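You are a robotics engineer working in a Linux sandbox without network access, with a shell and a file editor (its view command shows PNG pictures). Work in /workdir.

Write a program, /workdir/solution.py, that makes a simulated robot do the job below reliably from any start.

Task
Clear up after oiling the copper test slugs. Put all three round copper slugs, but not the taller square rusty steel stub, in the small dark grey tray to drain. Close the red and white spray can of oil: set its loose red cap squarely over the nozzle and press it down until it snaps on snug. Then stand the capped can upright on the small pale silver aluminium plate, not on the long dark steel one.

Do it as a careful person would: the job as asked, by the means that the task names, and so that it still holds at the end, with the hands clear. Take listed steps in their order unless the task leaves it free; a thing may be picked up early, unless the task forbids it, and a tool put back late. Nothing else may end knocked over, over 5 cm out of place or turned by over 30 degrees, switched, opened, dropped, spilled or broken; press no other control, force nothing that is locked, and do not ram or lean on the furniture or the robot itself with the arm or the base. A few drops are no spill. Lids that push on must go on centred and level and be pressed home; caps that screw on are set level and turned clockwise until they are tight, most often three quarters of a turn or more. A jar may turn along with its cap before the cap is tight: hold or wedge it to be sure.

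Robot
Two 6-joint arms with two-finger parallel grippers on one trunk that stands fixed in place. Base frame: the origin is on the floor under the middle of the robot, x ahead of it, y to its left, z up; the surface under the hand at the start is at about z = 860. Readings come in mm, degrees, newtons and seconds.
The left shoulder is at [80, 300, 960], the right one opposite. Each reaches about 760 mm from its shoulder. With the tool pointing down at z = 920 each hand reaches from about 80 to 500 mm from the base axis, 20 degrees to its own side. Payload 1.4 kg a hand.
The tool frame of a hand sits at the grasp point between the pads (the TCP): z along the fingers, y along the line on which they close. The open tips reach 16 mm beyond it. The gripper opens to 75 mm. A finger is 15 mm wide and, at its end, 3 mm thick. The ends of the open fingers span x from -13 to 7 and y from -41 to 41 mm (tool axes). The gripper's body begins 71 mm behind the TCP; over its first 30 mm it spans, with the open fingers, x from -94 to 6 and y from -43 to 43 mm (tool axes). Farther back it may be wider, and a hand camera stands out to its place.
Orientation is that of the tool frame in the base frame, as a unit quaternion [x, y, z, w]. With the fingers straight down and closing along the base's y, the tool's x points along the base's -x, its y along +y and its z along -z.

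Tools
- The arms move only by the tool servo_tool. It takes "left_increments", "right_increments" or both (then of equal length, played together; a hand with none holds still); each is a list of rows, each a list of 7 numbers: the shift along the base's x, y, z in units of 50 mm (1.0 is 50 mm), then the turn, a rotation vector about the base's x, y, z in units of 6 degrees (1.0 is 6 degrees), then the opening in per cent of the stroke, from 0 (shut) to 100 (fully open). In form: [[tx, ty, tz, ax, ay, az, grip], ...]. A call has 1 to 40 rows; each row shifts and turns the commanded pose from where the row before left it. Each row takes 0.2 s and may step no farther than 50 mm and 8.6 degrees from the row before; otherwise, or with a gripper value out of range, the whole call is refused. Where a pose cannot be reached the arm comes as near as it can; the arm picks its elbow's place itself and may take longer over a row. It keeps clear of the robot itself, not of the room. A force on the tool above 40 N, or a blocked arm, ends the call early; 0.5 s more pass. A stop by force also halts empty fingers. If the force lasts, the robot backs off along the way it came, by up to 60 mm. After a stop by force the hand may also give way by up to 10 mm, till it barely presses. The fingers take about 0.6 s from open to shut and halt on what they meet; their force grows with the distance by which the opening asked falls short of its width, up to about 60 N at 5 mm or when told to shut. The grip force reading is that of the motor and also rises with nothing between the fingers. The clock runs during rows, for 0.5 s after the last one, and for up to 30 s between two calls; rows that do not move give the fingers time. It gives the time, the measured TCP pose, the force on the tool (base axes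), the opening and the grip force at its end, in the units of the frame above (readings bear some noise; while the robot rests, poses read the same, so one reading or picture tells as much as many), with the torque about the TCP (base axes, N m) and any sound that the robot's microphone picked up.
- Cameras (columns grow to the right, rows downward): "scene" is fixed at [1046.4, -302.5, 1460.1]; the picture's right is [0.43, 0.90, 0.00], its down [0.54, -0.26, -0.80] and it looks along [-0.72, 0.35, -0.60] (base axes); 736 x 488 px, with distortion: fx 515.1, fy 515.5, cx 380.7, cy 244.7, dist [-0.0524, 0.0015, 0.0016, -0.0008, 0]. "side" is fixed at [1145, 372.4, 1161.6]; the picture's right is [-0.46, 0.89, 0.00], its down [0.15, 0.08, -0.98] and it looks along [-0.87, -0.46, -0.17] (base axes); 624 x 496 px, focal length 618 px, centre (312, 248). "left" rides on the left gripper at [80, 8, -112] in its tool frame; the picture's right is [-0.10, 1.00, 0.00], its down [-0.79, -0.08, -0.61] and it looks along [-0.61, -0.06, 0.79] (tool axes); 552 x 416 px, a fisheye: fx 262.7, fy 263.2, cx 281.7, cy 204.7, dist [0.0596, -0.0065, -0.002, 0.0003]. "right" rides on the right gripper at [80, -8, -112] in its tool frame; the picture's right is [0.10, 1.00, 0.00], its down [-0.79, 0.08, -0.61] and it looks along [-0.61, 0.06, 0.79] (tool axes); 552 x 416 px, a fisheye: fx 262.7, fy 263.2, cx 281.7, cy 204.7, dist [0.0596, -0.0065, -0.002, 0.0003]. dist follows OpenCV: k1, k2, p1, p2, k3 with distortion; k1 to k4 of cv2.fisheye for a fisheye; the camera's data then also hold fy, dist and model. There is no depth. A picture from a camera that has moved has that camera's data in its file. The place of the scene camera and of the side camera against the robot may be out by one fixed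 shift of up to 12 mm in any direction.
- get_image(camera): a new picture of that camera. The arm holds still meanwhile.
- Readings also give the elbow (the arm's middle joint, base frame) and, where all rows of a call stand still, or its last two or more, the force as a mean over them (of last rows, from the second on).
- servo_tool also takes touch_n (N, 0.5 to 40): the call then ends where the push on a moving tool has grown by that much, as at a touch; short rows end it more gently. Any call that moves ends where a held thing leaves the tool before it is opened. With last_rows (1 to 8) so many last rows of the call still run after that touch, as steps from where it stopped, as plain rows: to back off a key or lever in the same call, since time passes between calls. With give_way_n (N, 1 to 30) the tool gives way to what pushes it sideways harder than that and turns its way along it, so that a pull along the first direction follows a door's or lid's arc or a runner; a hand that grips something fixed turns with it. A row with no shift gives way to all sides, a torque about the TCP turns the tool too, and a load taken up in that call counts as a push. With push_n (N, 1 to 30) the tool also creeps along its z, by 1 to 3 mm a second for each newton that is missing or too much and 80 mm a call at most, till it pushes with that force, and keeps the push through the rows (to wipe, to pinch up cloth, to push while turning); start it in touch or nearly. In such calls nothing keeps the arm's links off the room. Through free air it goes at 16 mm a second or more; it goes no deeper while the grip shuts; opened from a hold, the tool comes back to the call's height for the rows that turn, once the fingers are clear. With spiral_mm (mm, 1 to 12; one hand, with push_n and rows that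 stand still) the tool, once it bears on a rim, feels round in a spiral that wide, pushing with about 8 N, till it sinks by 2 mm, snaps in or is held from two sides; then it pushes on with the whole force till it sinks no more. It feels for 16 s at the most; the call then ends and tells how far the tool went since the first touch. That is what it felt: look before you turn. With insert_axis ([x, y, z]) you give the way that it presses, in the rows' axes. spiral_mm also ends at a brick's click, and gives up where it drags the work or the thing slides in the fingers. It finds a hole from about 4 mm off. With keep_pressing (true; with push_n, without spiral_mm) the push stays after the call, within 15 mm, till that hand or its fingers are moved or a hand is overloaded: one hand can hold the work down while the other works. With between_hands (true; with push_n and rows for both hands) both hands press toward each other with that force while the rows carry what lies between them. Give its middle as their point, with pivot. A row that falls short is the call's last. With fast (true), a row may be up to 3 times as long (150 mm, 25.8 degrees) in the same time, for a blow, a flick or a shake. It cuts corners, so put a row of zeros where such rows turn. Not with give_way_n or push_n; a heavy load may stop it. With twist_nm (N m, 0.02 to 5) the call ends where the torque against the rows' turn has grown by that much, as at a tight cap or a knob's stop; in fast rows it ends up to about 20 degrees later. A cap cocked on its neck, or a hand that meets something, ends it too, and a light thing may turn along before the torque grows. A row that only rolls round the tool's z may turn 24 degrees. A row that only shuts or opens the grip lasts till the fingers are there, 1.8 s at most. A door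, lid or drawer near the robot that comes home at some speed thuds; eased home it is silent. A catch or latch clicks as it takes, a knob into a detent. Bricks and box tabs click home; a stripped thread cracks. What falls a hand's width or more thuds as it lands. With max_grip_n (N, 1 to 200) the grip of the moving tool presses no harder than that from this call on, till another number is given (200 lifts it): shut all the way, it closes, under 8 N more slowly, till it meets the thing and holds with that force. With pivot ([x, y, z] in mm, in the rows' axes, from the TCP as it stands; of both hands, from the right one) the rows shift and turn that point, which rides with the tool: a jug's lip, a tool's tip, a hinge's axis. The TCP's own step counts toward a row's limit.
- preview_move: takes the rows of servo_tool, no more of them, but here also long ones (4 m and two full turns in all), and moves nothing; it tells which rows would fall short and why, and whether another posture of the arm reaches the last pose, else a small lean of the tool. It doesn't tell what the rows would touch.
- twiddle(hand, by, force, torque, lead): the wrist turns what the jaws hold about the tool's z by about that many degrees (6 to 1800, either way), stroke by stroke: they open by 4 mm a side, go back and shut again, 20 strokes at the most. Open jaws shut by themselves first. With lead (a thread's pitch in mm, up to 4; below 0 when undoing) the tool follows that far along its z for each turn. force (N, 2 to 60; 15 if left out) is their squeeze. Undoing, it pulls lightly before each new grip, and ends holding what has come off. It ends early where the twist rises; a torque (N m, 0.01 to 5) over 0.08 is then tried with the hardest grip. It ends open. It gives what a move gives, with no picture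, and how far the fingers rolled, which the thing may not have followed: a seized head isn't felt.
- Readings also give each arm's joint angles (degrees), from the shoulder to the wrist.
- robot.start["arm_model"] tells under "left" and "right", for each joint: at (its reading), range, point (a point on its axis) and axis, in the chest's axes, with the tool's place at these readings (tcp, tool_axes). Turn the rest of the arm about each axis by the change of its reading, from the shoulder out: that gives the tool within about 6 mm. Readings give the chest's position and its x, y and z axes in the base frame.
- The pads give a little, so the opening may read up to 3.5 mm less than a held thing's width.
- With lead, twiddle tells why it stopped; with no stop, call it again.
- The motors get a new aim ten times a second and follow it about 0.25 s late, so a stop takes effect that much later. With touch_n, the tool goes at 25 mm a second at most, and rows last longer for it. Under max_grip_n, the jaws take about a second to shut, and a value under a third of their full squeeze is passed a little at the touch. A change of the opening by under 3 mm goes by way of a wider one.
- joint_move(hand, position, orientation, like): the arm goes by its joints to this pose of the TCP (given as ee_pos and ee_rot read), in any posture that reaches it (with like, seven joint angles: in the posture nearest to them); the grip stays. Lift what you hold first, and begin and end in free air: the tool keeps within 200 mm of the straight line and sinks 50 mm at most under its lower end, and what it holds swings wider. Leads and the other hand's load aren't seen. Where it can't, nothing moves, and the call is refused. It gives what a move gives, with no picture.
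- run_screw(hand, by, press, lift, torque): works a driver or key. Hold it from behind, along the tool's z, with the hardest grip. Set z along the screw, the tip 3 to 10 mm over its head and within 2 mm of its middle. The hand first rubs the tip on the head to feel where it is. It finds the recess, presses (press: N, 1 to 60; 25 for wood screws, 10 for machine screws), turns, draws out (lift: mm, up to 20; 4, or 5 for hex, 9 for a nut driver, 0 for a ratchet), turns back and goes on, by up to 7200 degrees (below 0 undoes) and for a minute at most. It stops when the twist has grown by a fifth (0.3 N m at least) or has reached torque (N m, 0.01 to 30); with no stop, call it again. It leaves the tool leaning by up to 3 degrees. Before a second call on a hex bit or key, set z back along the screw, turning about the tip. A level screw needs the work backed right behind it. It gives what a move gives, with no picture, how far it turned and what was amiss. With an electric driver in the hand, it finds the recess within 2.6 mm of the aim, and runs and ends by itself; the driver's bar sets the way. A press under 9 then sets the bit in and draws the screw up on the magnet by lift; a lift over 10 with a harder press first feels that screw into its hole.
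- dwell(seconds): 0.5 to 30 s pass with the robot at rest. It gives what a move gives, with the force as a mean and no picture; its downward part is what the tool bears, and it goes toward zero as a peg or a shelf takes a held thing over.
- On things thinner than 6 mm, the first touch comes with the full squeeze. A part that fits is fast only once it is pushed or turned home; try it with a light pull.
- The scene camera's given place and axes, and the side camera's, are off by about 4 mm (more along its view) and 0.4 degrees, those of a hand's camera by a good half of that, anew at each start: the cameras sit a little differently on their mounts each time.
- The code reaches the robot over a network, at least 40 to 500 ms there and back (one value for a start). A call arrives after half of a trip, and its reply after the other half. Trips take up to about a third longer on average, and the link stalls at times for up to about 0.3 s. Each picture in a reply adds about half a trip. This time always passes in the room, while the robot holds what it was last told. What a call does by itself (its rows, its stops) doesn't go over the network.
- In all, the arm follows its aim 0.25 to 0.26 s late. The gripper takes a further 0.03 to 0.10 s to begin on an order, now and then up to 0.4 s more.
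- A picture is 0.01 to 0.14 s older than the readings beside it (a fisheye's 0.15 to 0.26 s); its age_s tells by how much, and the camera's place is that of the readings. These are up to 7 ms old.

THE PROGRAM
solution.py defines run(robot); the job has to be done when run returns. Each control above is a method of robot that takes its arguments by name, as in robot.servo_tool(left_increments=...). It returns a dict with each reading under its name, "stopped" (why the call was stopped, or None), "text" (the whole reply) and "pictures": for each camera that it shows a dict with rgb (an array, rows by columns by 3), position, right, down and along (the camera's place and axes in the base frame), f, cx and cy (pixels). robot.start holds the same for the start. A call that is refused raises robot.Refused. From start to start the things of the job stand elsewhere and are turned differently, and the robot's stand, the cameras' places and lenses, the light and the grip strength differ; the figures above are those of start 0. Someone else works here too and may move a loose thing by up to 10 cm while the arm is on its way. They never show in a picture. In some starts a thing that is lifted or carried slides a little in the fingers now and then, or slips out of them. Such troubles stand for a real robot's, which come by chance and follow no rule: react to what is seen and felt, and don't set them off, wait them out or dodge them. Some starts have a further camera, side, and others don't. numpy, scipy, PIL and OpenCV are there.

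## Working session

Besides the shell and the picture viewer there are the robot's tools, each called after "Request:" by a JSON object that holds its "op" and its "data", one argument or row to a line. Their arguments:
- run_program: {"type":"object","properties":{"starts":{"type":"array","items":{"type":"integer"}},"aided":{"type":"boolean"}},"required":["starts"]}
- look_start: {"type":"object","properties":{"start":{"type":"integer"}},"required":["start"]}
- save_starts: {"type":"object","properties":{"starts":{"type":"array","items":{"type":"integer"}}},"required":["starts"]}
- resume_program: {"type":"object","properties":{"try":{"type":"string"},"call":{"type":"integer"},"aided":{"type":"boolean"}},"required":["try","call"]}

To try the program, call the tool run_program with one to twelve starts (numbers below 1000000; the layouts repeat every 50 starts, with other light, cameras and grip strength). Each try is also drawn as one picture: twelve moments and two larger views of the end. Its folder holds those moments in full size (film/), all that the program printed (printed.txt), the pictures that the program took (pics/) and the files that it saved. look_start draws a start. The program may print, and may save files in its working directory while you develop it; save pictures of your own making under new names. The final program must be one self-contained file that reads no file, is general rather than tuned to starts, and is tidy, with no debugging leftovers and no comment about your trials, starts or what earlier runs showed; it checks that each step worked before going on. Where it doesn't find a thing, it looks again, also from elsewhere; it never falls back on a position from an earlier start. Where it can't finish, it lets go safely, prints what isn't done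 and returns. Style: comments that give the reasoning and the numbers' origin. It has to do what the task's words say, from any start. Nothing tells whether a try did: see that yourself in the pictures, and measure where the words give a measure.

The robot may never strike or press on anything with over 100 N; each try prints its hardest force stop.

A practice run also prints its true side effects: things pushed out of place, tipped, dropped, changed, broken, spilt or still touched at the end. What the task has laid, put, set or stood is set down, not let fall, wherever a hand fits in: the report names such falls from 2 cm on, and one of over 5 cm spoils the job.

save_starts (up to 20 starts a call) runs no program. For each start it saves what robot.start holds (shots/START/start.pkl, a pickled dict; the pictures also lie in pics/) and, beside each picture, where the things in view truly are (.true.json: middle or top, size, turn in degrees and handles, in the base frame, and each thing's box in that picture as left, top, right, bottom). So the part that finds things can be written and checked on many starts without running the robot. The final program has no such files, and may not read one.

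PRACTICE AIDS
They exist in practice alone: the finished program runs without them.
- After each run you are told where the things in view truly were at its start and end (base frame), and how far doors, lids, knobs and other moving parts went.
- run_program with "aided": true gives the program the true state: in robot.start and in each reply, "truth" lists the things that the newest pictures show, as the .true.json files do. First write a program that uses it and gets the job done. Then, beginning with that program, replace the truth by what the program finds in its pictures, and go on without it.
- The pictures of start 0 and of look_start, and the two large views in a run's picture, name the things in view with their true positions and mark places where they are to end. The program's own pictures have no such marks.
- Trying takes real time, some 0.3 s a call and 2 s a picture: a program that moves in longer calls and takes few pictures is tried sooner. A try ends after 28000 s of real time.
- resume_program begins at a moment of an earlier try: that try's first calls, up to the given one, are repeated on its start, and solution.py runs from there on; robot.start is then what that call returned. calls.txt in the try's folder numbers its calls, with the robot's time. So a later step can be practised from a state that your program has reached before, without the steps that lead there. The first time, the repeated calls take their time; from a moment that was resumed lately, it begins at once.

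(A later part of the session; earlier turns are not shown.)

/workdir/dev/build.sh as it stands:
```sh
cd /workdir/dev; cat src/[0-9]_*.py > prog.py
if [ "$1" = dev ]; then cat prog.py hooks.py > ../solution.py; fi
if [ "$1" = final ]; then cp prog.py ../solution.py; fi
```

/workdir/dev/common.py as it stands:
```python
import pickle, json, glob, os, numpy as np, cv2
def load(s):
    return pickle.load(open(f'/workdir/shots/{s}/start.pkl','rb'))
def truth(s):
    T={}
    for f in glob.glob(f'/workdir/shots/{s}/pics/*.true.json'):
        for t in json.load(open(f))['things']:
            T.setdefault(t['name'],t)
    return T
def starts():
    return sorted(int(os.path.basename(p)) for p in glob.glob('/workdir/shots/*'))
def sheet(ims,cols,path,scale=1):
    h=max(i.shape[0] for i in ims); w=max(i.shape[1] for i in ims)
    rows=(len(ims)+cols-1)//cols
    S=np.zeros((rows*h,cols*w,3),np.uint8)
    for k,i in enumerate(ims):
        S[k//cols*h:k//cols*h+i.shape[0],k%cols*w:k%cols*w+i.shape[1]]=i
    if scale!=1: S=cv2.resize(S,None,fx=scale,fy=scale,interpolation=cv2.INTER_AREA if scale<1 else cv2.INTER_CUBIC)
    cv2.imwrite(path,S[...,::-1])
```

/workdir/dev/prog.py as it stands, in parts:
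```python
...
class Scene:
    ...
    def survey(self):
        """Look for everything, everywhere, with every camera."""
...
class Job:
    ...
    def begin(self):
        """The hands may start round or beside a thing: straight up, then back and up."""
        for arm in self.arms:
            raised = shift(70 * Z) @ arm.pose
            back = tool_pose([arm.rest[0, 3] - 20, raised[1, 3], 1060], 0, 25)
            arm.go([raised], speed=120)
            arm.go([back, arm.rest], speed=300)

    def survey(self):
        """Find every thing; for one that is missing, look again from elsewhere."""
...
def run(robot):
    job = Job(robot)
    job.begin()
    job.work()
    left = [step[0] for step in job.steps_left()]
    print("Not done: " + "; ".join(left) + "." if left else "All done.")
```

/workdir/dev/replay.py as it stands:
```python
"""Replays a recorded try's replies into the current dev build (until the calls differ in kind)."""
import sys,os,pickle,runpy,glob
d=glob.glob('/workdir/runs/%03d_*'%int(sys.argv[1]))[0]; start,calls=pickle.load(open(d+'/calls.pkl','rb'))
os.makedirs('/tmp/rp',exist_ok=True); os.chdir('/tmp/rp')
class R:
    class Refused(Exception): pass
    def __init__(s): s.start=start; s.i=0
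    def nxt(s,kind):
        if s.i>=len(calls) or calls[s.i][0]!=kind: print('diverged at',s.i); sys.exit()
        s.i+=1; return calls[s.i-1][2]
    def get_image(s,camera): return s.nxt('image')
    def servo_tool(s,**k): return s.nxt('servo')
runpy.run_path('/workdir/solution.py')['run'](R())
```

Request:
{"op": "run_program", "data": {
  "starts": [0,2],
  "aided": true
}}

```text
start 0: the program ran to its end; ended at 294 s after 180 calls; force stops 0; side effects: none; picture: runs/010_start0/film.png
truly, at the start (base frame, mm): tall copper slug middle [388.0, 195.0, 889.0], turned -179.0 degrees; offcut tray middle [579.0, 117.0, 877.0], turned -102.0 degrees; medium copper slug middle [468.0, 180.0, 877.0], turned 175.0 degrees; short copper slug middle [467.0, 91.0, 875.0], turned -137.0 degrees; lid middle [440.0, 302.0, 883.0], turned -90.0 degrees; penetrating oil can middle [393.0, -111.0, 941.0], turned -84.0 degrees; aluminium coupon middle [555.0, -160.0, 862.0], turned -128.0 degrees; tool chest key middle [349.0, -240.0, 765.0], turned to 0.0 degrees (shut 0.0, open 90.0); rusty steel stub middle [546.0, 299.0, 916.0], turned -80.0 degrees; top tool chest drawer middle [524.0, -240.0, 691.0], slid to 0.0 (shut 0.0, open 380.0); second tool chest drawer middle [524.0, -240.0, 616.0], slid to 0.0 (shut 0.0, open 380.0); right-hand leather work glove middle [731.0, 148.0, 872.0]; third tool chest drawer middle [515.0, -240.0, 518.0], slid to 0.0 (shut 0.0, open 380.0); steel plate middle [811.0, -205.0, 861.0], turned -27.0 degrees
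truly, at the end (base frame, mm): tall copper slug middle [546.0, 86.0, 893.0], turned -166.0 degrees; offcut tray middle [579.0, 117.0, 877.0], turned -102.0 degrees; medium copper slug middle [574.0, 142.0, 881.0], turned 174.0 degrees; short copper slug middle [588.0, 81.0, 879.0], turned -132.0 degrees; lid middle [551.0, -160.0, 1017.0], turned -134.0 degrees; penetrating oil can middle [551.0, -160.0, 945.0], turned -76.0 degrees; aluminium coupon middle [555.0, -160.0, 862.0], turned -128.0 degrees; rusty steel stub middle [546.0, 299.0, 916.0], turned -80.0 degrees; tool chest key middle [349.0, -240.0, 765.0], turned to 0.0 degrees (shut 0.0, open 90.0)
truly, parts that move: tool chest key turns from 0 (shut) to 90 (open) degrees: 0 at the start, 0 to 0 on the way, 0 at the end; top tool chest drawer slides from 0 (shut) to 380 (open) mm: 0 at the start, 0 to 0 on the way, 0 at the end; second tool chest drawer slides from 0 (shut) to 380 (open) mm: 0 at the start, 0 to 0 on the way, 0 at the end; third tool chest drawer slides from 0 (shut) to 380 (open) mm: 0 at the start, 0 to 0 on the way, 0 at the end; G-clamp pad slides from 0 (shut) to 70 (open) mm: 50 at the start, 50 to 50 on the way, 50 at the end; G-clamp screw turns from 0 (shut) to 12600 (open) degrees: 9000 at the start, 9000 to 9000 on the way, 9000 at the end
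All done.

start 2: the program ran to its end; ended at 311 s after 185 calls; force stops 0; side effects: none; picture: runs/010_start2/film.png
truly, at the start (base frame, mm): tall copper slug middle [413.0, 37.0, 889.0], turned -53.0 degrees; offcut tray middle [574.0, -92.0, 877.0], turned 85.0 degrees; medium copper slug middle [425.0, -69.0, 877.0], turned 115.0 degrees; short copper slug middle [430.0, -19.0, 875.0], turned 4.0 degrees; lid middle [440.0, 134.0, 883.0], turned -90.0 degrees; penetrating oil can middle [402.0, -171.0, 941.0], turned -164.0 degrees; aluminium coupon middle [511.0, -351.0, 862.0], turned 5.0 degrees; tool chest key middle [349.0, -290.0, 765.0], turned to 0.0 degrees (shut 0.0, open 90.0); rusty steel stub middle [546.0, 132.0, 916.0], turned -80.0 degrees; top tool chest drawer middle [524.0, -290.0, 691.0], slid to 0.0 (shut 0.0, open 380.0); second tool chest drawer middle [524.0, -290.0, 616.0], slid to 0.0 (shut 0.0, open 380.0); sanding drum middle [773.0, -205.0, 895.0], turned -8.0 degrees; right-hand leather work glove middle [731.0, 98.0, 872.0]; third tool chest drawer middle [515.0, -290.0, 518.0], slid to 0.0 (shut 0.0, open 380.0); steel plate middle [811.0, -372.0, 861.0], turned -27.0 degrees
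truly, at the end (base frame, mm): tall copper slug middle [563.0, -56.0, 893.0], turned -60.0 degrees; offcut tray middle [574.0, -92.0, 877.0], turned 85.0 degrees; medium copper slug middle [541.0, -125.0, 881.0], turned 118.0 degrees; short copper slug middle [583.0, -121.0, 879.0], turned -5.0 degrees; lid middle [513.0, -355.0, 1017.0], turned -146.0 degrees; penetrating oil can middle [513.0, -355.0, 945.0], turned 169.0 degrees; aluminium coupon middle [511.0, -351.0, 862.0], turned 5.0 degrees; rusty steel stub middle [546.0, 132.0, 916.0], turned -80.0 degrees; tool chest key middle [349.0, -290.0, 765.0], turned to 0.0 degrees (shut 0.0, open 90.0)
truly, parts that move: tool chest key turns from 0 (shut) to 90 (open) degrees: 0 at the start, 0 to 0 on the way, 0 at the end; top tool chest drawer slides from 0 (shut) to 380 (open) mm: 0 at the start, 0 to 0 on the way, 0 at the end; second tool chest drawer slides from 0 (shut) to 380 (open) mm: 0 at the start, 0 to 0 on the way, 0 at the end; third tool chest drawer slides from 0 (shut) to 380 (open) mm: 0 at the start, 0 to 0 on the way, 0 at the end; G-clamp pad slides from 0 (shut) to 70 (open) mm: 50 at the start, 50 to 50 on the way, 50 at the end
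All done.
```

```bash
cd /workdir; ls runs/010_start0 | head -60 | tr '\n' ' '; cut -c1-220 runs/010_start0/log.txt
```

```text
L001.jpg L002.jpg L003.jpg L004.jpg L005.jpg L006.jpg L007.jpg L008.jpg L009.jpg L010.jpg L011.jpg L012.jpg L013.jpg L014.jpg L015.jpg L016.jpg L017.jpg L018.jpg L019.jpg L020.jpg L021.jpg L022.jpg L023.jpg L024.jpg L025.jpg L026.jpg L027.jpg L028.jpg L029.jpg L030.jpg L031.jpg L032.jpg L033.jpg L034.jpg L035.jpg L036.jpg L037.jpg L038.jpg L039.jpg calls.pkl calls.txt film film.png log.txt pics printed.txt solution.py   L1 c8 t10 can:0.66 cap:0.81 tal:0.74 fir:0.79 sec:0.64 tra:0.48 stu:0.61[0,3,0] pla:0.66[2,-2,0] 39.1s
  L2 c8 t10 can:0.66[-1,-2,0] cap:0.81[-1,2,0] tal:0.74 fir:0.79 sec:0.64 tra:0.48 stu:0.61[0,3,0] pla:0.66[2,-3,0] 3.9s
next_move first small slug left score 34 lean 30 head -17 relay None 2.6s
set_opening left 43 -> 43.1 force 0 0.0s
  L3 c12 t46 can:0.66 cap:0.81[-1,3,0] tal:0.72 fir:0.78 sec:0.72 tra:0.46 stu:0.56[0,3,0] pla:0.72[2,-3,0] 2.0s
      at [449.5 188.3 921.8] lag [-3.1 -0.9  1.  -0.1 -0.   0. ] err [-6.6  4.8 -4.8  1.1  2.   0.5] 
  L4 c18 t53 can:0.68[-1,-2,0] cap:0.81[-1,3,0] tal:0.74[-2,1,0] fir:0.79 sec:0.72 tra:0.46 stu:0.56[0,3,0] pla:0.72[2,-3,0] 2.0s
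      at [451.1 184.1 924.2] lag [ 1.9  0.3  0.2  0.4 -0.3 -0.1] err [-7.4  4.4 -5.   1.2  2.   0.6] 
  L5 c22 t59 can:0.64 cap:0.74[-1,2,0] tal:0.60 fir:0.71 sec:0.65 tra:0.43 stu:0.50[0,3,0] pla:0.70[2,-3,0] 1.9s
      at [465.4 179.9 883. ] lag [ 0.2  0.2  0.3  0.6 -0.2  0.3] err [-6.5  4.1 -6.3  1.1  2.4  0.2] 
set_opening left 0 -> 28.2 force 60 0.0s
  L6 c27 t66 can:0.65 cap:0.76 tal:0.67 fir*:0.76 sec:0.73 tra:0.50 stu:0.55[1,3,0] pla:0.64[2,-3,0] 0.3s
      at [464.6 179.9 898.3] lag [-0.5  0.3 -9.   0.6  0.5  0.1] err [-6.7  4.  -6.6  0.9  2.6  0.2] held [ 3.9 -0.4  4.1] tilt 0.4
  L7 c30 t69 can:0.66[-1,-3,0] cap:0.00 tal:0.76 fir*:0.74[0,2,3]>>7 sec:0.81 tra:0.58 stu:0.67 pla:0.74[1,-4,0] 0.3s
      at [562.5 148.2 941.7] lag [ 0.7 -0.1  3.3 -0.1 -0.7 -0. ] err [-3.5  5.3 -4.7  1.2  3.4  0.6] held [ 5.1 -0.3  3.1] tilt 1.6
set_opening left 38 -> 38.2 force 0 0.0s
  L8 c39 t83 can:0.68[-1,-3,0] cap:0.00 tal:0.76 fir:0.62[0,1,-3] sec:0.78 tra:0.47 stu:0.66 pla:0.75[2,-4,0] 1.8s
      at [558.3 146.9 914.4] lag [ 0.2  0.4 -8.5  0.2  0.3  0.1] err [-4.9  5.7 -5.5  1.2  3.2  0.9] 
next_move second small slug left score 31 lean 30 head -27 relay None 0.7s
set_opening left 43 -> 43.0 force 0 0.0s
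  L9 c43 t90 can:0.73[-1,-3,0] cap:0.78 tal:0.45 fir:0.74[0,1,-3] sec:0.74 tra:0.40 stu:0.64 pla:0.68[2,-3,0] 2.0s
      at [449.7 101.7 918.7] lag [ 1.8  2.6 -3.7  0.3  0.5  0.4] err [-6.4  8.  -7.3  1.8  2.3  0.5] 
  L10 c47 t95 can:0.75[-1,-3,0] cap:0.77 tal:0.49 fir:0.74[0,1,-3] sec:0.76 tra:0.40 stu:0.64 pla:0.69[2,-3,0] 1.8s
      at [450.4  96.1 925.3] lag [-0.1 -0.7  0.7  0.  -0.3 -0.1] err [-6.2  7.4 -6.8  1.7  2.3  0.4] 
  L11 c53 t102 can:0.70[-1,-3,0] cap:0.77 tal:0.00 fir:0.65[0,1,-3] sec:0.65 tra:0.43 stu:0.69 pla:0.62[2,-3,0] 1.8s
      at [462.1  89.6 885.5] lag [-0.7 -0.2  2.1 -0.  -0.2 -0.1] err [-7.   6.7 -7.4  1.8  2.2  0.4] 
set_opening left 0 -> 28.1 force 60 0.0s
  L12 c58 t109 can:0.72[-1,-3,0] cap:0.77 tal:0.19 fir:0.71[0,1,-3] sec*:0.78 tra:0.43 stu:0.67 pla:0.69[2,-3,0] 2.1s
      at [460.   90.9 898.9] lag [-1.9  1.7 -8.7  0.5  0.4  0. ] err [-8.   6.1 -8.   1.8  2.3  0.4] held [ 4.6 -1.1 10.4] tilt 3.0
  L13 c61 t114 can:0.64[-1,-3,0] cap:0.73 tal:0.07 fir:0.63[0,1,-3] sec*:0.76[4,-1,1] tra:0.46 stu:0.70 pla:0.72[2,-3,0] 2.0s
      at [547.8  90.2 947. ] lag [ 1.3 -0.9  2.9  0.  -0.8 -0.1] err [-5.2  4.2 -6.7  1.7  2.8 -0.1] held [ 4.4 -1.1 10.8] tilt 1.8
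  L14 c64 t118 can:0.65[-1,-3,0] cap:0.67[-2,2,0] tal:0.00 fir:0.57[0,0,-3] sec*:0.69[5,-2,-1] tra:0.37 stu:0.69 pla:0.72[2,-3,0] 2.1s
      at [569.8  82.8 943.2] lag [-0.3 -2.2  3.4 -0.1 -0.5 -0.3] err [-4.1  2.5 -9.5  1.4  2.4 -0.3] held [ 4.3 -0.9 10.7] tilt 0.7
set_opening left 38 -> 38.0 force 0 0.0s
  L15 c74 t134 can:0.64[-1,-3,0] cap:0.75[-2,2,0] tal:0.00 fir:0.57[0,0,-3] sec:0.76 tra:0.32 stu:0.70 pla:0.71[2,-3,0] 1.9s
      at [573.6  86.3 918.5] lag [ -3.    1.3 -11.1   0.4   1.2  -0.1] err [-3.9  2.4 -9.8  1.4  2.3 -0.3] 
next_move tall slug left score 30 lean 38 head -18 relay None 0.1s
set_opening left 48 -> 48.1 force 0 0.0s
  L16 c78 t141 can:0.62[-1,-2,0] cap:0.83[-2,2,0] tal:0.81 fir:0.74[0,0,-3] sec:0.77 tra:0.32 stu:0.59[0,3,0] pla:0.73[2,-3,0] 1.9s
      at [363.3 201.6 954.6] lag [ 0.5 -0.4  0.3  0.2  0.4  0.1] err [-9.   3.7 -6.7  1.1  2.4  0.2] 
  L17 c81 t145 can:0.65[-1,-2,0] cap:0.83[-2,2,0] tal:0.81 fir:0.75[0,0,-3] sec:0.77 tra:0.32 stu:0.58[0,3,0] pla:0.75[2,-3,0] 1.9s
      at [368.4 200.  952.7] lag [ 0.  -0.1  1.4 -0.1 -0.4  0.2] err [-8.9  3.8 -6.6  1.   2.4  0.3] 
  L18 c84 t149 can:0.66[-1,-2,0] cap:0.82[-2,3,0] tal:0.76 fir:0.73[0,1,-3] sec:0.72 tra:0.35 stu:0.55[0,3,0] pla:0.72[2,-3,0] 1.8s
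      at [382.6 195.9 909.2] lag [-0.3 -0.3  4.  -0.2 -0.5  0.4] err [-8.7  4.5 -7.4  1.1  2.4  0.2] 
set_opening left 0 -> 33.2 force 60 0.0s
  L19 c89 t157 can:0.66[-1,-2,0] cap:0.83[-2,3,0] tal*:0.73 fir:0.77[0,1,-3] sec:0.78 tra:0.36 stu:0.59[0,3,0] pla:0.74[2,-3,0] 1.8s
      at [381.  196.2 924. ] lag [-1.   0.4 -5.3  0.1  0.3  0.1] err [-9.7  4.2 -8.2  1.1  2.4  0.3] held [11.9 -0.3 15.5] tilt 0.3
  L20 c92 t162 can:0.66[-1,-2,0] cap:0.79[-2,3,0] tal*:0.75>>8 fir:0.71[0,1,-3] sec:0.74 tra:0.39 stu:0.66[0,3,0] pla:0.76[2,-3,0] 1.7s
      at [542.1  90.9 966.9] lag [ 2.7  0.3  4.1 -0.3 -1.1 -0.3] err [-5.2  4.3 -9.   1.6  2.7  0. ] held [11.9 -0.4 15.6] tilt 0.8
set_opening left 43 -> 43.3 force 0 0.0s
  L21 c102 t177 can:0.67[-1,-2,0] cap:0.74[-2,2,0] tal:0.72 fir:0.71[0,1,-3] sec:0.71 tra:0.37 stu:0.65 pla:0.75[2,-3,0] 1.7s
      at [532.4  92.2 946.8] lag [ -1.    2.6 -10.1   0.3   1.1  -0.1] err [-4.6  6.3 -7.8  1.7  2.4  0. ] 
next_move cap left score 20 lean 38 head 1 relay None 0.9s
set_opening left 75 -> 74.9 force 0 0.0s
  L22 c106 t185 can:0.64[-2,-2,0] cap:0.81[-2,2,0] tal:0.73 fir:0.75[0,1,-3] sec:0.73 tra:0.32 stu:0.53 pla:0.73[1,-3,0] 1.7s
      at [420.2 298.2 944.3] lag [ 2.2 -1.6  3.5  0.1 -0.5  0.3] err [-6.7  1.3 -6.2 -0.5  2.9  0.2] 
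  L23 c112 t192 can:0.64[-1,-3,0] cap:0.81[-2,2,0] tal:0.74 fir:0.71[0,1,-3] sec:0.71 tra:0.32 stu:0.52 pla:0.74[1,-3,0] 1.6s
      at [419.4 305.2 938.8] lag [-0.3  0.9  0.   0.   0.1  0.1] err [-6.7  1.7 -6.3 -0.5  3.1  0.2] 
  L24 c117 t198 can:0.65[-1,-2,0] cap:0.73[-2,2,0] tal:0.74 fir:0.58[0,1,-3] sec:0.69 tra:0.31 stu:0.47 pla:0.71[1,-3,0] 2.0s
      at [433.5 305.3 889.3] lag [-0.7  0.3  2.4  0.  -0.  -0. ] err [-7.2  2.6 -6.4 -0.5  3.2  0.5] 
set_opening left 0 -> 64.9 force 60 0.0s
  L25 c122 t205 can:0.65[-1,-2,0] cap*:0.73[-1,2,1] tal:0.71 fir:0.71[0,1,-3] sec:0.72 tra:0.29 stu:0.53 pla:0.71[1,-3,0] 1.7s
      at [433.8 304.7 907.7] lag [-0.8 -0.3 -3.9  0.1  0.5 -0.1] err [-6.8  2.7 -6.6 -0.5  2.9  0.5] held [ 3.2 -0.3  5.2] tilt 0.6
  L26 c125 t214 can:0.57 cap*:0.77>>15 tal:0.77[0,2,-2] fir:0.78[0,2,-3] sec:0.74 tra:0.31 stu:0.68[0,3,0] pla:0.78[2,-2,0] 1.7s
      at [ 387.4 -111.2 1062.2] lag [ 2.4  2.1  3.2 -0.4 -0.5  0.7] err [ -4.8   6.2 -12.8   2.9   1.3   0.7] held [ 2.3 -0.3  6.6] tilt 1.6
  L27 c128 t218 can:0.57 cap*:0.76[-1,-2,1] tal:0.77[0,2,-2] fir:0.78[0,2,-3] sec:0.74 tra:0.33 stu:0.68[0,3,0] pla:0.78[2,-2,0] 1.4s
      at [ 384.7 -114.4 1068.4] lag [-0.6 -0.3  3.  -0.3 -0.7  0. ] err [ -6.6   3.7 -13.    2.7   1.3   0.5] held [ 2.6 -0.3  6. ] tilt 0.6
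  L28 c131 t221 can:0.57 cap*:0.76[-1,-2,1] tal:0.77[0,2,-2] fir:0.78[-1,3,-3] sec:0.74 tra:0.33 stu:0.68[0,3,0] pla:0.78[2,-2,0] 1.4s
      at [ 387.2 -111.4 1062.8] lag [ 0.1 -0.4  0.4 -0.1 -0.2 -0.1] err [ -7.    4.7 -15.9   3.2   1.7   0.5] held [ 2.5 -0.3  6.3] tilt 0.3
  L29 c134 t224 can:0.53 cap*:0.72 tal:0.77[0,2,-2] fir:0.78[-1,3,-3] sec:0.74 tra:0.34 stu:0.69[0,3,0] pla:0.78[2,-2,0] 1.4s
      at [ 387.2 -111.3 1029.7] lag [-0.4 -0.1 -5.5  0.6  0.4  0. ] err [ -6.7   5.5 -14.2   3.1   1.5   0.3] held [ 2.8 -0.3  6. ] tilt 0.5
  !! c138 snap None push -8.0 opening 64.9
set_opening left 75 -> 75.0 force 0 0.0s
  L30 c143 t238 can:0.62 tal:0.77[0,2,-2] fir:0.78[-1,3,-3] sec:0.74 tra:0.33 stu:0.68[0,3,0] pla:0.78 1.4s
      at [ 379.3 -101.  1075.1] lag [ 0.2  0.7  1.7 -0.4 -0.4 -0.1] err [ -5.7   4.1 -12.3   3.2   1.4   0.5] 
next_move can left score 29 lean 70 head -52 relay None 0.1s
set_opening left 75 -> 75.0 force 0 0.0s
  L31 c147 t244 can:0.64 tal:0.77 fir:0.77[-1,3,-3] sec:0.75 tra:0.35 stu:0.68[0,3,0] pla:0.73[1,-2,0] 1.7s
      at [342.5 -55.  982.3] lag [ 0.5 -0.4  4.7 -0.2 -0.4  0.3] err [ -3.2   1.7 -16.4   4.1   2.2   0.5] 
  L32 c150 t248 can:0.64 tal:0.76 fir:0.77[-1,3,-3] sec:0.74 tra:0.35 stu:0.68[0,3,0] pla:0.71[1,-2,0] 1.9s
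      at [344.7 -58.  982.7] lag [ 0.5  0.1  2.7 -0.1 -0.3  0. ] err [ -3.3   1.4 -16.4   4.    2.1   0.6] 
  L33 c154 t254 can:0.42 tal:0.77 fir:0.78[-1,3,-3] sec:0.74 tra:0.33 stu:0.68[0,3,0] pla:0.73[1,-2,0] 1.8s
      at [ 390.2 -110.5  962.9] lag [ 0.5  0.1  0.6  0.1 -0.3  0.1] err [ -1.5   3.6 -19.1   4.    2.1   1. ] 
  L34 c158 t258 can:0.43 tal:0.77[0,2,-2] fir:0.78[-1,3,-3] sec:0.75 tra:0.33 stu:0.68[0,3,0] pla:0.73[1,-2,0] 1.8s
      at [ 389.2 -112.8  964.3] lag [ 1.  -0.2 -0.8  0.  -0.2  0.1] err [ -1.    3.7 -19.    4.    2.2   1.3] 
set_opening left 0 -> 65.0 force 60 0.0s
  L35 c163 t265 can*:0.41[-1,-3,1] tal:0.77[0,2,-2] fir:0.78[-1,3,-3] sec:0.74 tra:0.34 stu:0.68[0,3,0] pla:0.73 2.3s
      at [ 389.1 -113.8  975.1] lag [  0.8  -0.1 -13.6   1.1   0.7   0.1] err [ -1.2   2.9 -20.3   4.3   2.7   1.3] held [15.7 -0.1  4.5] tilt 2.1
  L36 c166 t270 can*:0.36[12,-6,12]>>26 tal:0.75[-1,2,-2] fir:0.78[-2,3,-3] sec:0.74 tra:0.35 stu:0.69[-1,3,0] pla:0.51 3.1s
      at [ 553.4 -162.2  979.5] lag [-2.  -0.4  2.7 -0.2 -0.3 -0.2] err [  0.9   4.  -33.    4.2   2.5   1.4] held [-10.2   0.    9.3] tilt 0.4
set_opening left 75 -> 74.9 force 0 0.0s
  L37 c175 t286 can:0.61[1,-3,0] tal:0.75[0,2,-2] fir:0.78[-2,3,-3] sec:0.74 tra:0.34 stu:0.70[-1,3,0] pla:0.59 1.4s
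      at [ 491.  -111.3  965.5] lag [-0.3 -1.7 -9.   0.8  1.   0.1] err [ -2.3   2.5 -17.9   4.6   3.8   1. ] 
  L38 c180 t292 can:0.71[1,-3,0] tal:0.59 fir:0.58[-1,3,-3] sec:0.56 tra:0.32 stu:0.62[-1,3,0] pla:0.47 5.1s
  L39 c180 t292 can:0.71[0,-3,0] tal:0.60 fir:0.58[-1,3,-3] sec:0.57 tra:0.32 stu:0.62[-1,3,0] pla:0.47 5.1s
PRINT All done.
END t292 {'tall copper slug': ([546.0, 86.0, 893.0], 0), 'offcut tray': ([579.0, 117.0, 877.0], 0), 'medium copper slug': ([574.0, 142.0, 881.0], 0), 'short copper slug': ([588.0, 81.0, 879.0], 0), 'lid': ([551.0, -160.0
```

View /workdir/runs/010_start0/film.png

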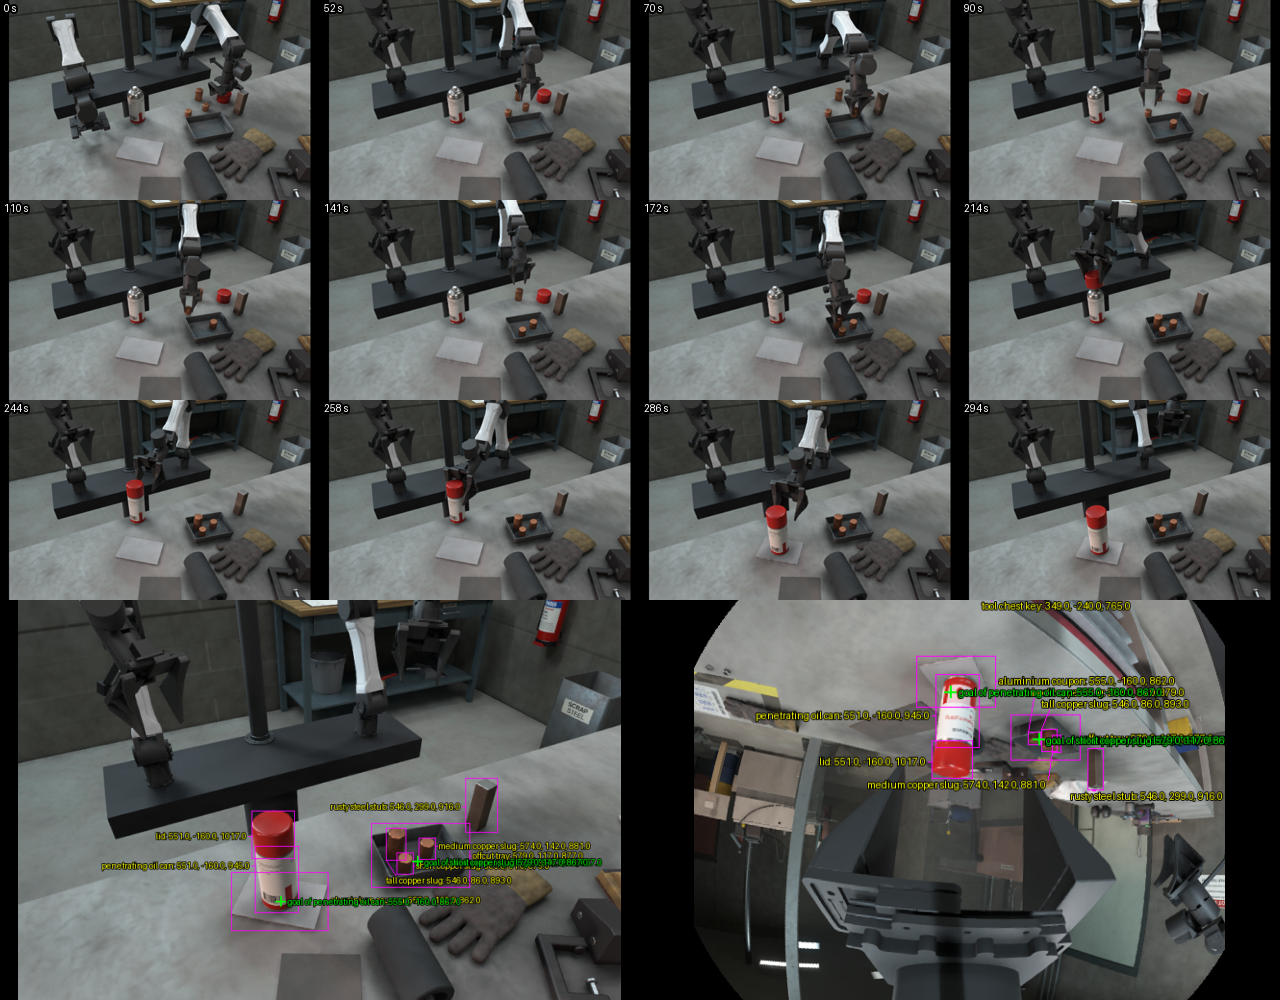

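```bash
cd /workdir/dev; cat > v.py <<'E'
import sys,glob,cv2,numpy as np
from common import sheet
# v.py RUN L1 L2 ... [h|s]  : h = hand part only, s = scene part only
a=sys.argv[1:]; mode=a.pop() if a[-1] in 'hs' else ''
d=glob.glob('/workdir/runs/%s*'%a[0])[0]; ims=[]
for k in a[1:]:
    im=cv2.imread(d+'/L%03d.jpg'%int(k))[...,::-1]
    im=im[:416,-552:] if mode=='h' else im[:,:736] if mode=='s' else im
    im=np.ascontiguousarray(im); cv2.putText(im,k,(5,25),0,.8,(255,255,0),2); ims.append(im)
sheet(ims,{'h':3,'s':2,'':1}[mode],'/workdir/view/a.png')
E
python v.py 010_start0 33 35 36 24 29 7 h; grep -v "^      at" ../runs/010_start2/log.txt | cut -c1-170 | grep -v set_open | awk 'NR%2==0 || /next|PRINT|!!|>>/'
```

```text
  L2 c8 t11 can:0.69 cap:0.78 tal:0.72 fir:0.76 sec:0.70 tra:0.60 stu:0.55 pla:0.68[0,-3,0] 0.7s
next_move tall slug left score 27 lean 45 head -37 relay None 3.4s
  L3 c12 t48 can:0.60 cap:0.80 tal:0.79 fir:0.80 sec:0.71 tra:0.50 stu:0.55 pla:0.65[0,-3,0] 2.1s
  L5 c20 t57 can:0.57 cap:0.77 tal:0.44 fir:0.47 sec:0.54 tra:0.67 stu:0.45 pla:0.65[0,-3,0] 0.6s
  L7 c28 t68 can:0.62 cap:0.57 tal*:0.67[1,0,3]>>14 fir:0.04 sec:0.72 tra:0.68 stu:0.57 pla:0.57[0,-3,0] 0.3s
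next_move second small slug right score 10 lean 30 head 45 relay None 1.9s
  L10 c48 t101 can:0.64 cap:0.67 tal:0.78 fir:0.78 sec:0.72 tra:0.51 stu:0.51 pla:0.68[0,-3,0] 0.4s
  L12 c59 t115 can:0.67 cap:0.65 tal:0.77 fir:0.76 sec*:0.61 tra:0.46 stu:0.53 pla:0.68 1.8s
  L14 c73 t139 can:0.66 cap:0.69 tal:0.69 fir:0.77 sec:0.74 tra:0.50 stu:0.56 pla:0.63 1.5s
next_move first small slug right score 16 lean 20 head -13 relay None 0.3s
  L15 c77 t148 can:0.61 cap:0.72 tal:0.72 fir:0.81 sec:0.78 tra:0.48 stu:0.57 pla:0.65 1.7s
  L17 c87 t161 can:0.59 cap:0.63 tal:0.66 fir:0.71 sec:0.78 tra:0.46 stu:0.56 pla:0.67 1.7s
  L19 c95 t174 can:0.52 cap:0.56 tal:0.77 fir*:0.82 sec:0.75 tra:0.53 stu:0.60 pla:0.65 0.3s
next_move cap right score 20 lean 38 head 49 relay None 1.2s
  L22 c117 t206 can:0.66 cap:0.73 tal:0.75 fir:0.73[-1,-2,-3] sec:0.75 tra:0.43 stu:0.54 pla:0.68 1.6s
  L24 c125 t218 can:0.66 cap*:0.76 tal:0.75 fir:0.74[-1,-2,-3] sec:0.76 tra:0.46 stu:0.46 pla:0.68 1.8s
  L26 c133 t231 can:0.53 cap*:0.80 tal:0.74 fir:0.72[-1,-2,-3] sec:0.75 tra:0.46 stu:0.51[1,2,0] pla:0.68 1.5s
  !! c143 snap None push -12.0 opening 64.4
next_move can right score 29 lean 70 head 20 relay None 0.1s
  L30 c156 t266 can:0.63 tal:0.75 fir:0.73[-1,-2,-3] sec:0.75 tra:0.43 stu:0.57[1,2,0] pla:0.68 1.6s
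  L32 c165 t280 can*:0.40 tal:0.75 fir:0.72[-1,-2,-3] sec:0.75 tra:0.43 stu:0.61[1,2,0] pla:0.70 2.5s
  L34 c180 t304 can:0.62 tal:0.78 fir:0.66[-1,-1,-3] sec:0.73 tra:0.37 stu:0.61[1,3,0] pla:0.60 1.5s
  L36 c185 t309 can:0.73 tal:0.74 fir:0.64[-1,-2,-3] sec:0.76 tra:0.37 stu:0.58[1,2,0] pla:0.52 3.4s
PRINT All done.
END t309 {'tall copper slug': ([563.0, -56.0, 893.0], 0), 'offcut tray': ([574.0, -92.0, 877.0], 0), 'medium copper slug': ([541.0, -125.0, 881.0], 0), 'short copper slug
```

View /workdir/view/a.png

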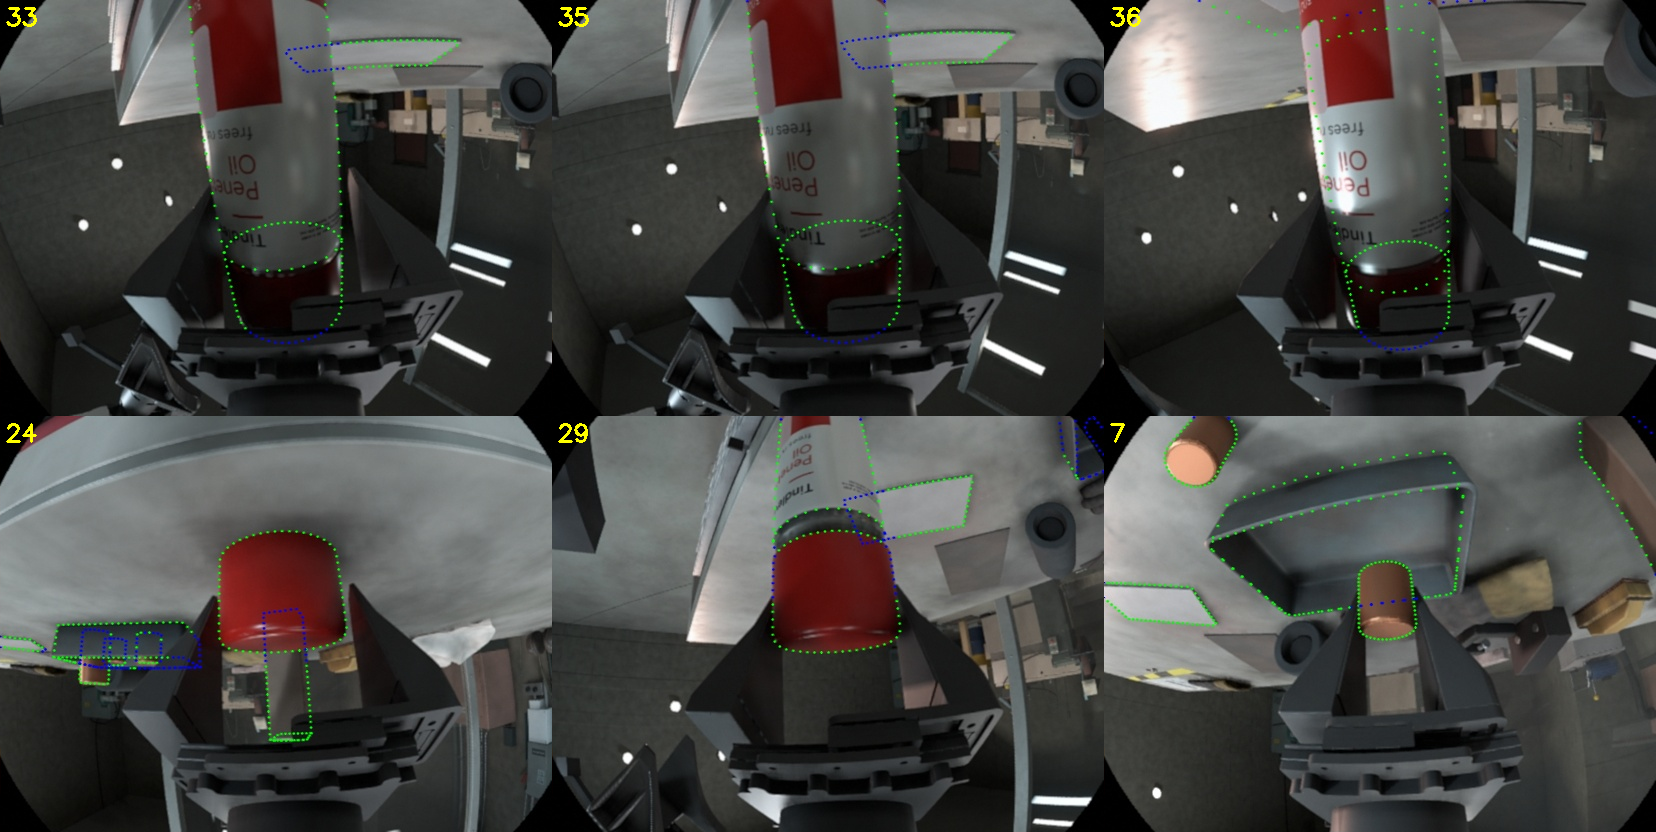

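```bash
cd /workdir/dev; export OMP_NUM_THREADS=1 OPENBLAS_NUM_THREADS=1; ls -l --time-style=full-iso ../runs/010_start0 ../runs/010_start2 ../runs/009_start0 | grep -E "calls.txt|solution|film.png|L001"; du -sh ../runs/010_start0
cat > prof.py <<'E'
import sys,pickle,glob,cProfile,pstats
import prog; from prog import *
start,calls=pickle.load(open(glob.glob('/workdir/runs/010_start0')[0]+'/calls.pkl','rb'))
class R:
    def __init__(s): s.start=start; s.i=0
    def nxt(s): s.i+=1; return calls[s.i-1][2]
    def get_image(s,camera): return s.nxt()
    def servo_tool(s,**k): return s.nxt()
job=Job(R()); job.begin()
cProfile.run('job.scene.survey()','/tmp/p'); pstats.Stats('/tmp/p').sort_stats('tottime').print_stats(12)
E
python prof.py | tail -20
```

```text
-rw-r--r-- 1 agent agent  314992 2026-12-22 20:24:29.090282107 +0000 L001.jpg
-rw-r--r-- 1 agent agent     153 1970-01-01 00:00:00.000000000 +0000 calls.txt
-rw-r--r-- 1 agent agent 1141811 1970-01-01 00:00:00.000000000 +0000 film.png
-rw-r--r-- 1 agent agent   76352 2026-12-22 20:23:38.127611215 +0000 solution.py
-rw-r--r-- 1 agent agent   314829 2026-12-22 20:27:49.959287819 +0000 L001.jpg
-rw-r--r-- 1 agent agent     3903 1970-01-01 00:00:00.000000000 +0000 calls.txt
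-rw-r--r-- 1 agent agent  1410070 1970-01-01 00:00:00.000000000 +0000 film.png
-rw-r--r-- 1 agent agent    76358 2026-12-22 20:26:57.970728154 +0000 solution.py
-rw-r--r-- 1 agent agent   310567 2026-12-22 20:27:50.508246092 +0000 L001.jpg
-rw-r--r-- 1 agent agent     4027 1970-01-01 00:00:00.000000000 +0000 calls.txt
-rw-r--r-- 1 agent agent  1409194 1970-01-01 00:00:00.000000000 +0000 film.png
-rw-r--r-- 1 agent agent    76358 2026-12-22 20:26:57.328186095 +0000 solution.py
109M	../runs/010_start0
         19372656 function calls in 51.803 seconds

   Ordered by: internal time
   List reduced from 296 to 12 due to restriction <12>

   ncalls  tottime  percall  cumtime  percall filename:lineno(function)
   161860   11.168    0.000   14.376    0.000 /workdir/dev/prog.py:515(project)
   524422    9.323    0.000    9.323    0.000 {method 'reduce' of 'numpy.ufunc' objects}
    25147    3.698    0.000   49.557    0.002 /workdir/dev/prog.py:607(likeness)
    25519    2.820    0.000   12.558    0.000 /workdir/dev/prog.py:559(outlines)
    79878    2.766    0.000   11.985    0.000 /workdir/dev/prog.py:555(visible)
    39879    2.491    0.000    8.893    0.000 /workdir/dev/prog.py:594(edge_strength)
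    79903    2.352    0.000    2.352    0.000 /workdir/dev/prog.py:533(inside)
    83623    2.073    0.000    2.073    0.000 {remap}
   239634    0.924    0.000    2.063    0.000 /workdir/dev/prog.py:556(<genexpr>)
```

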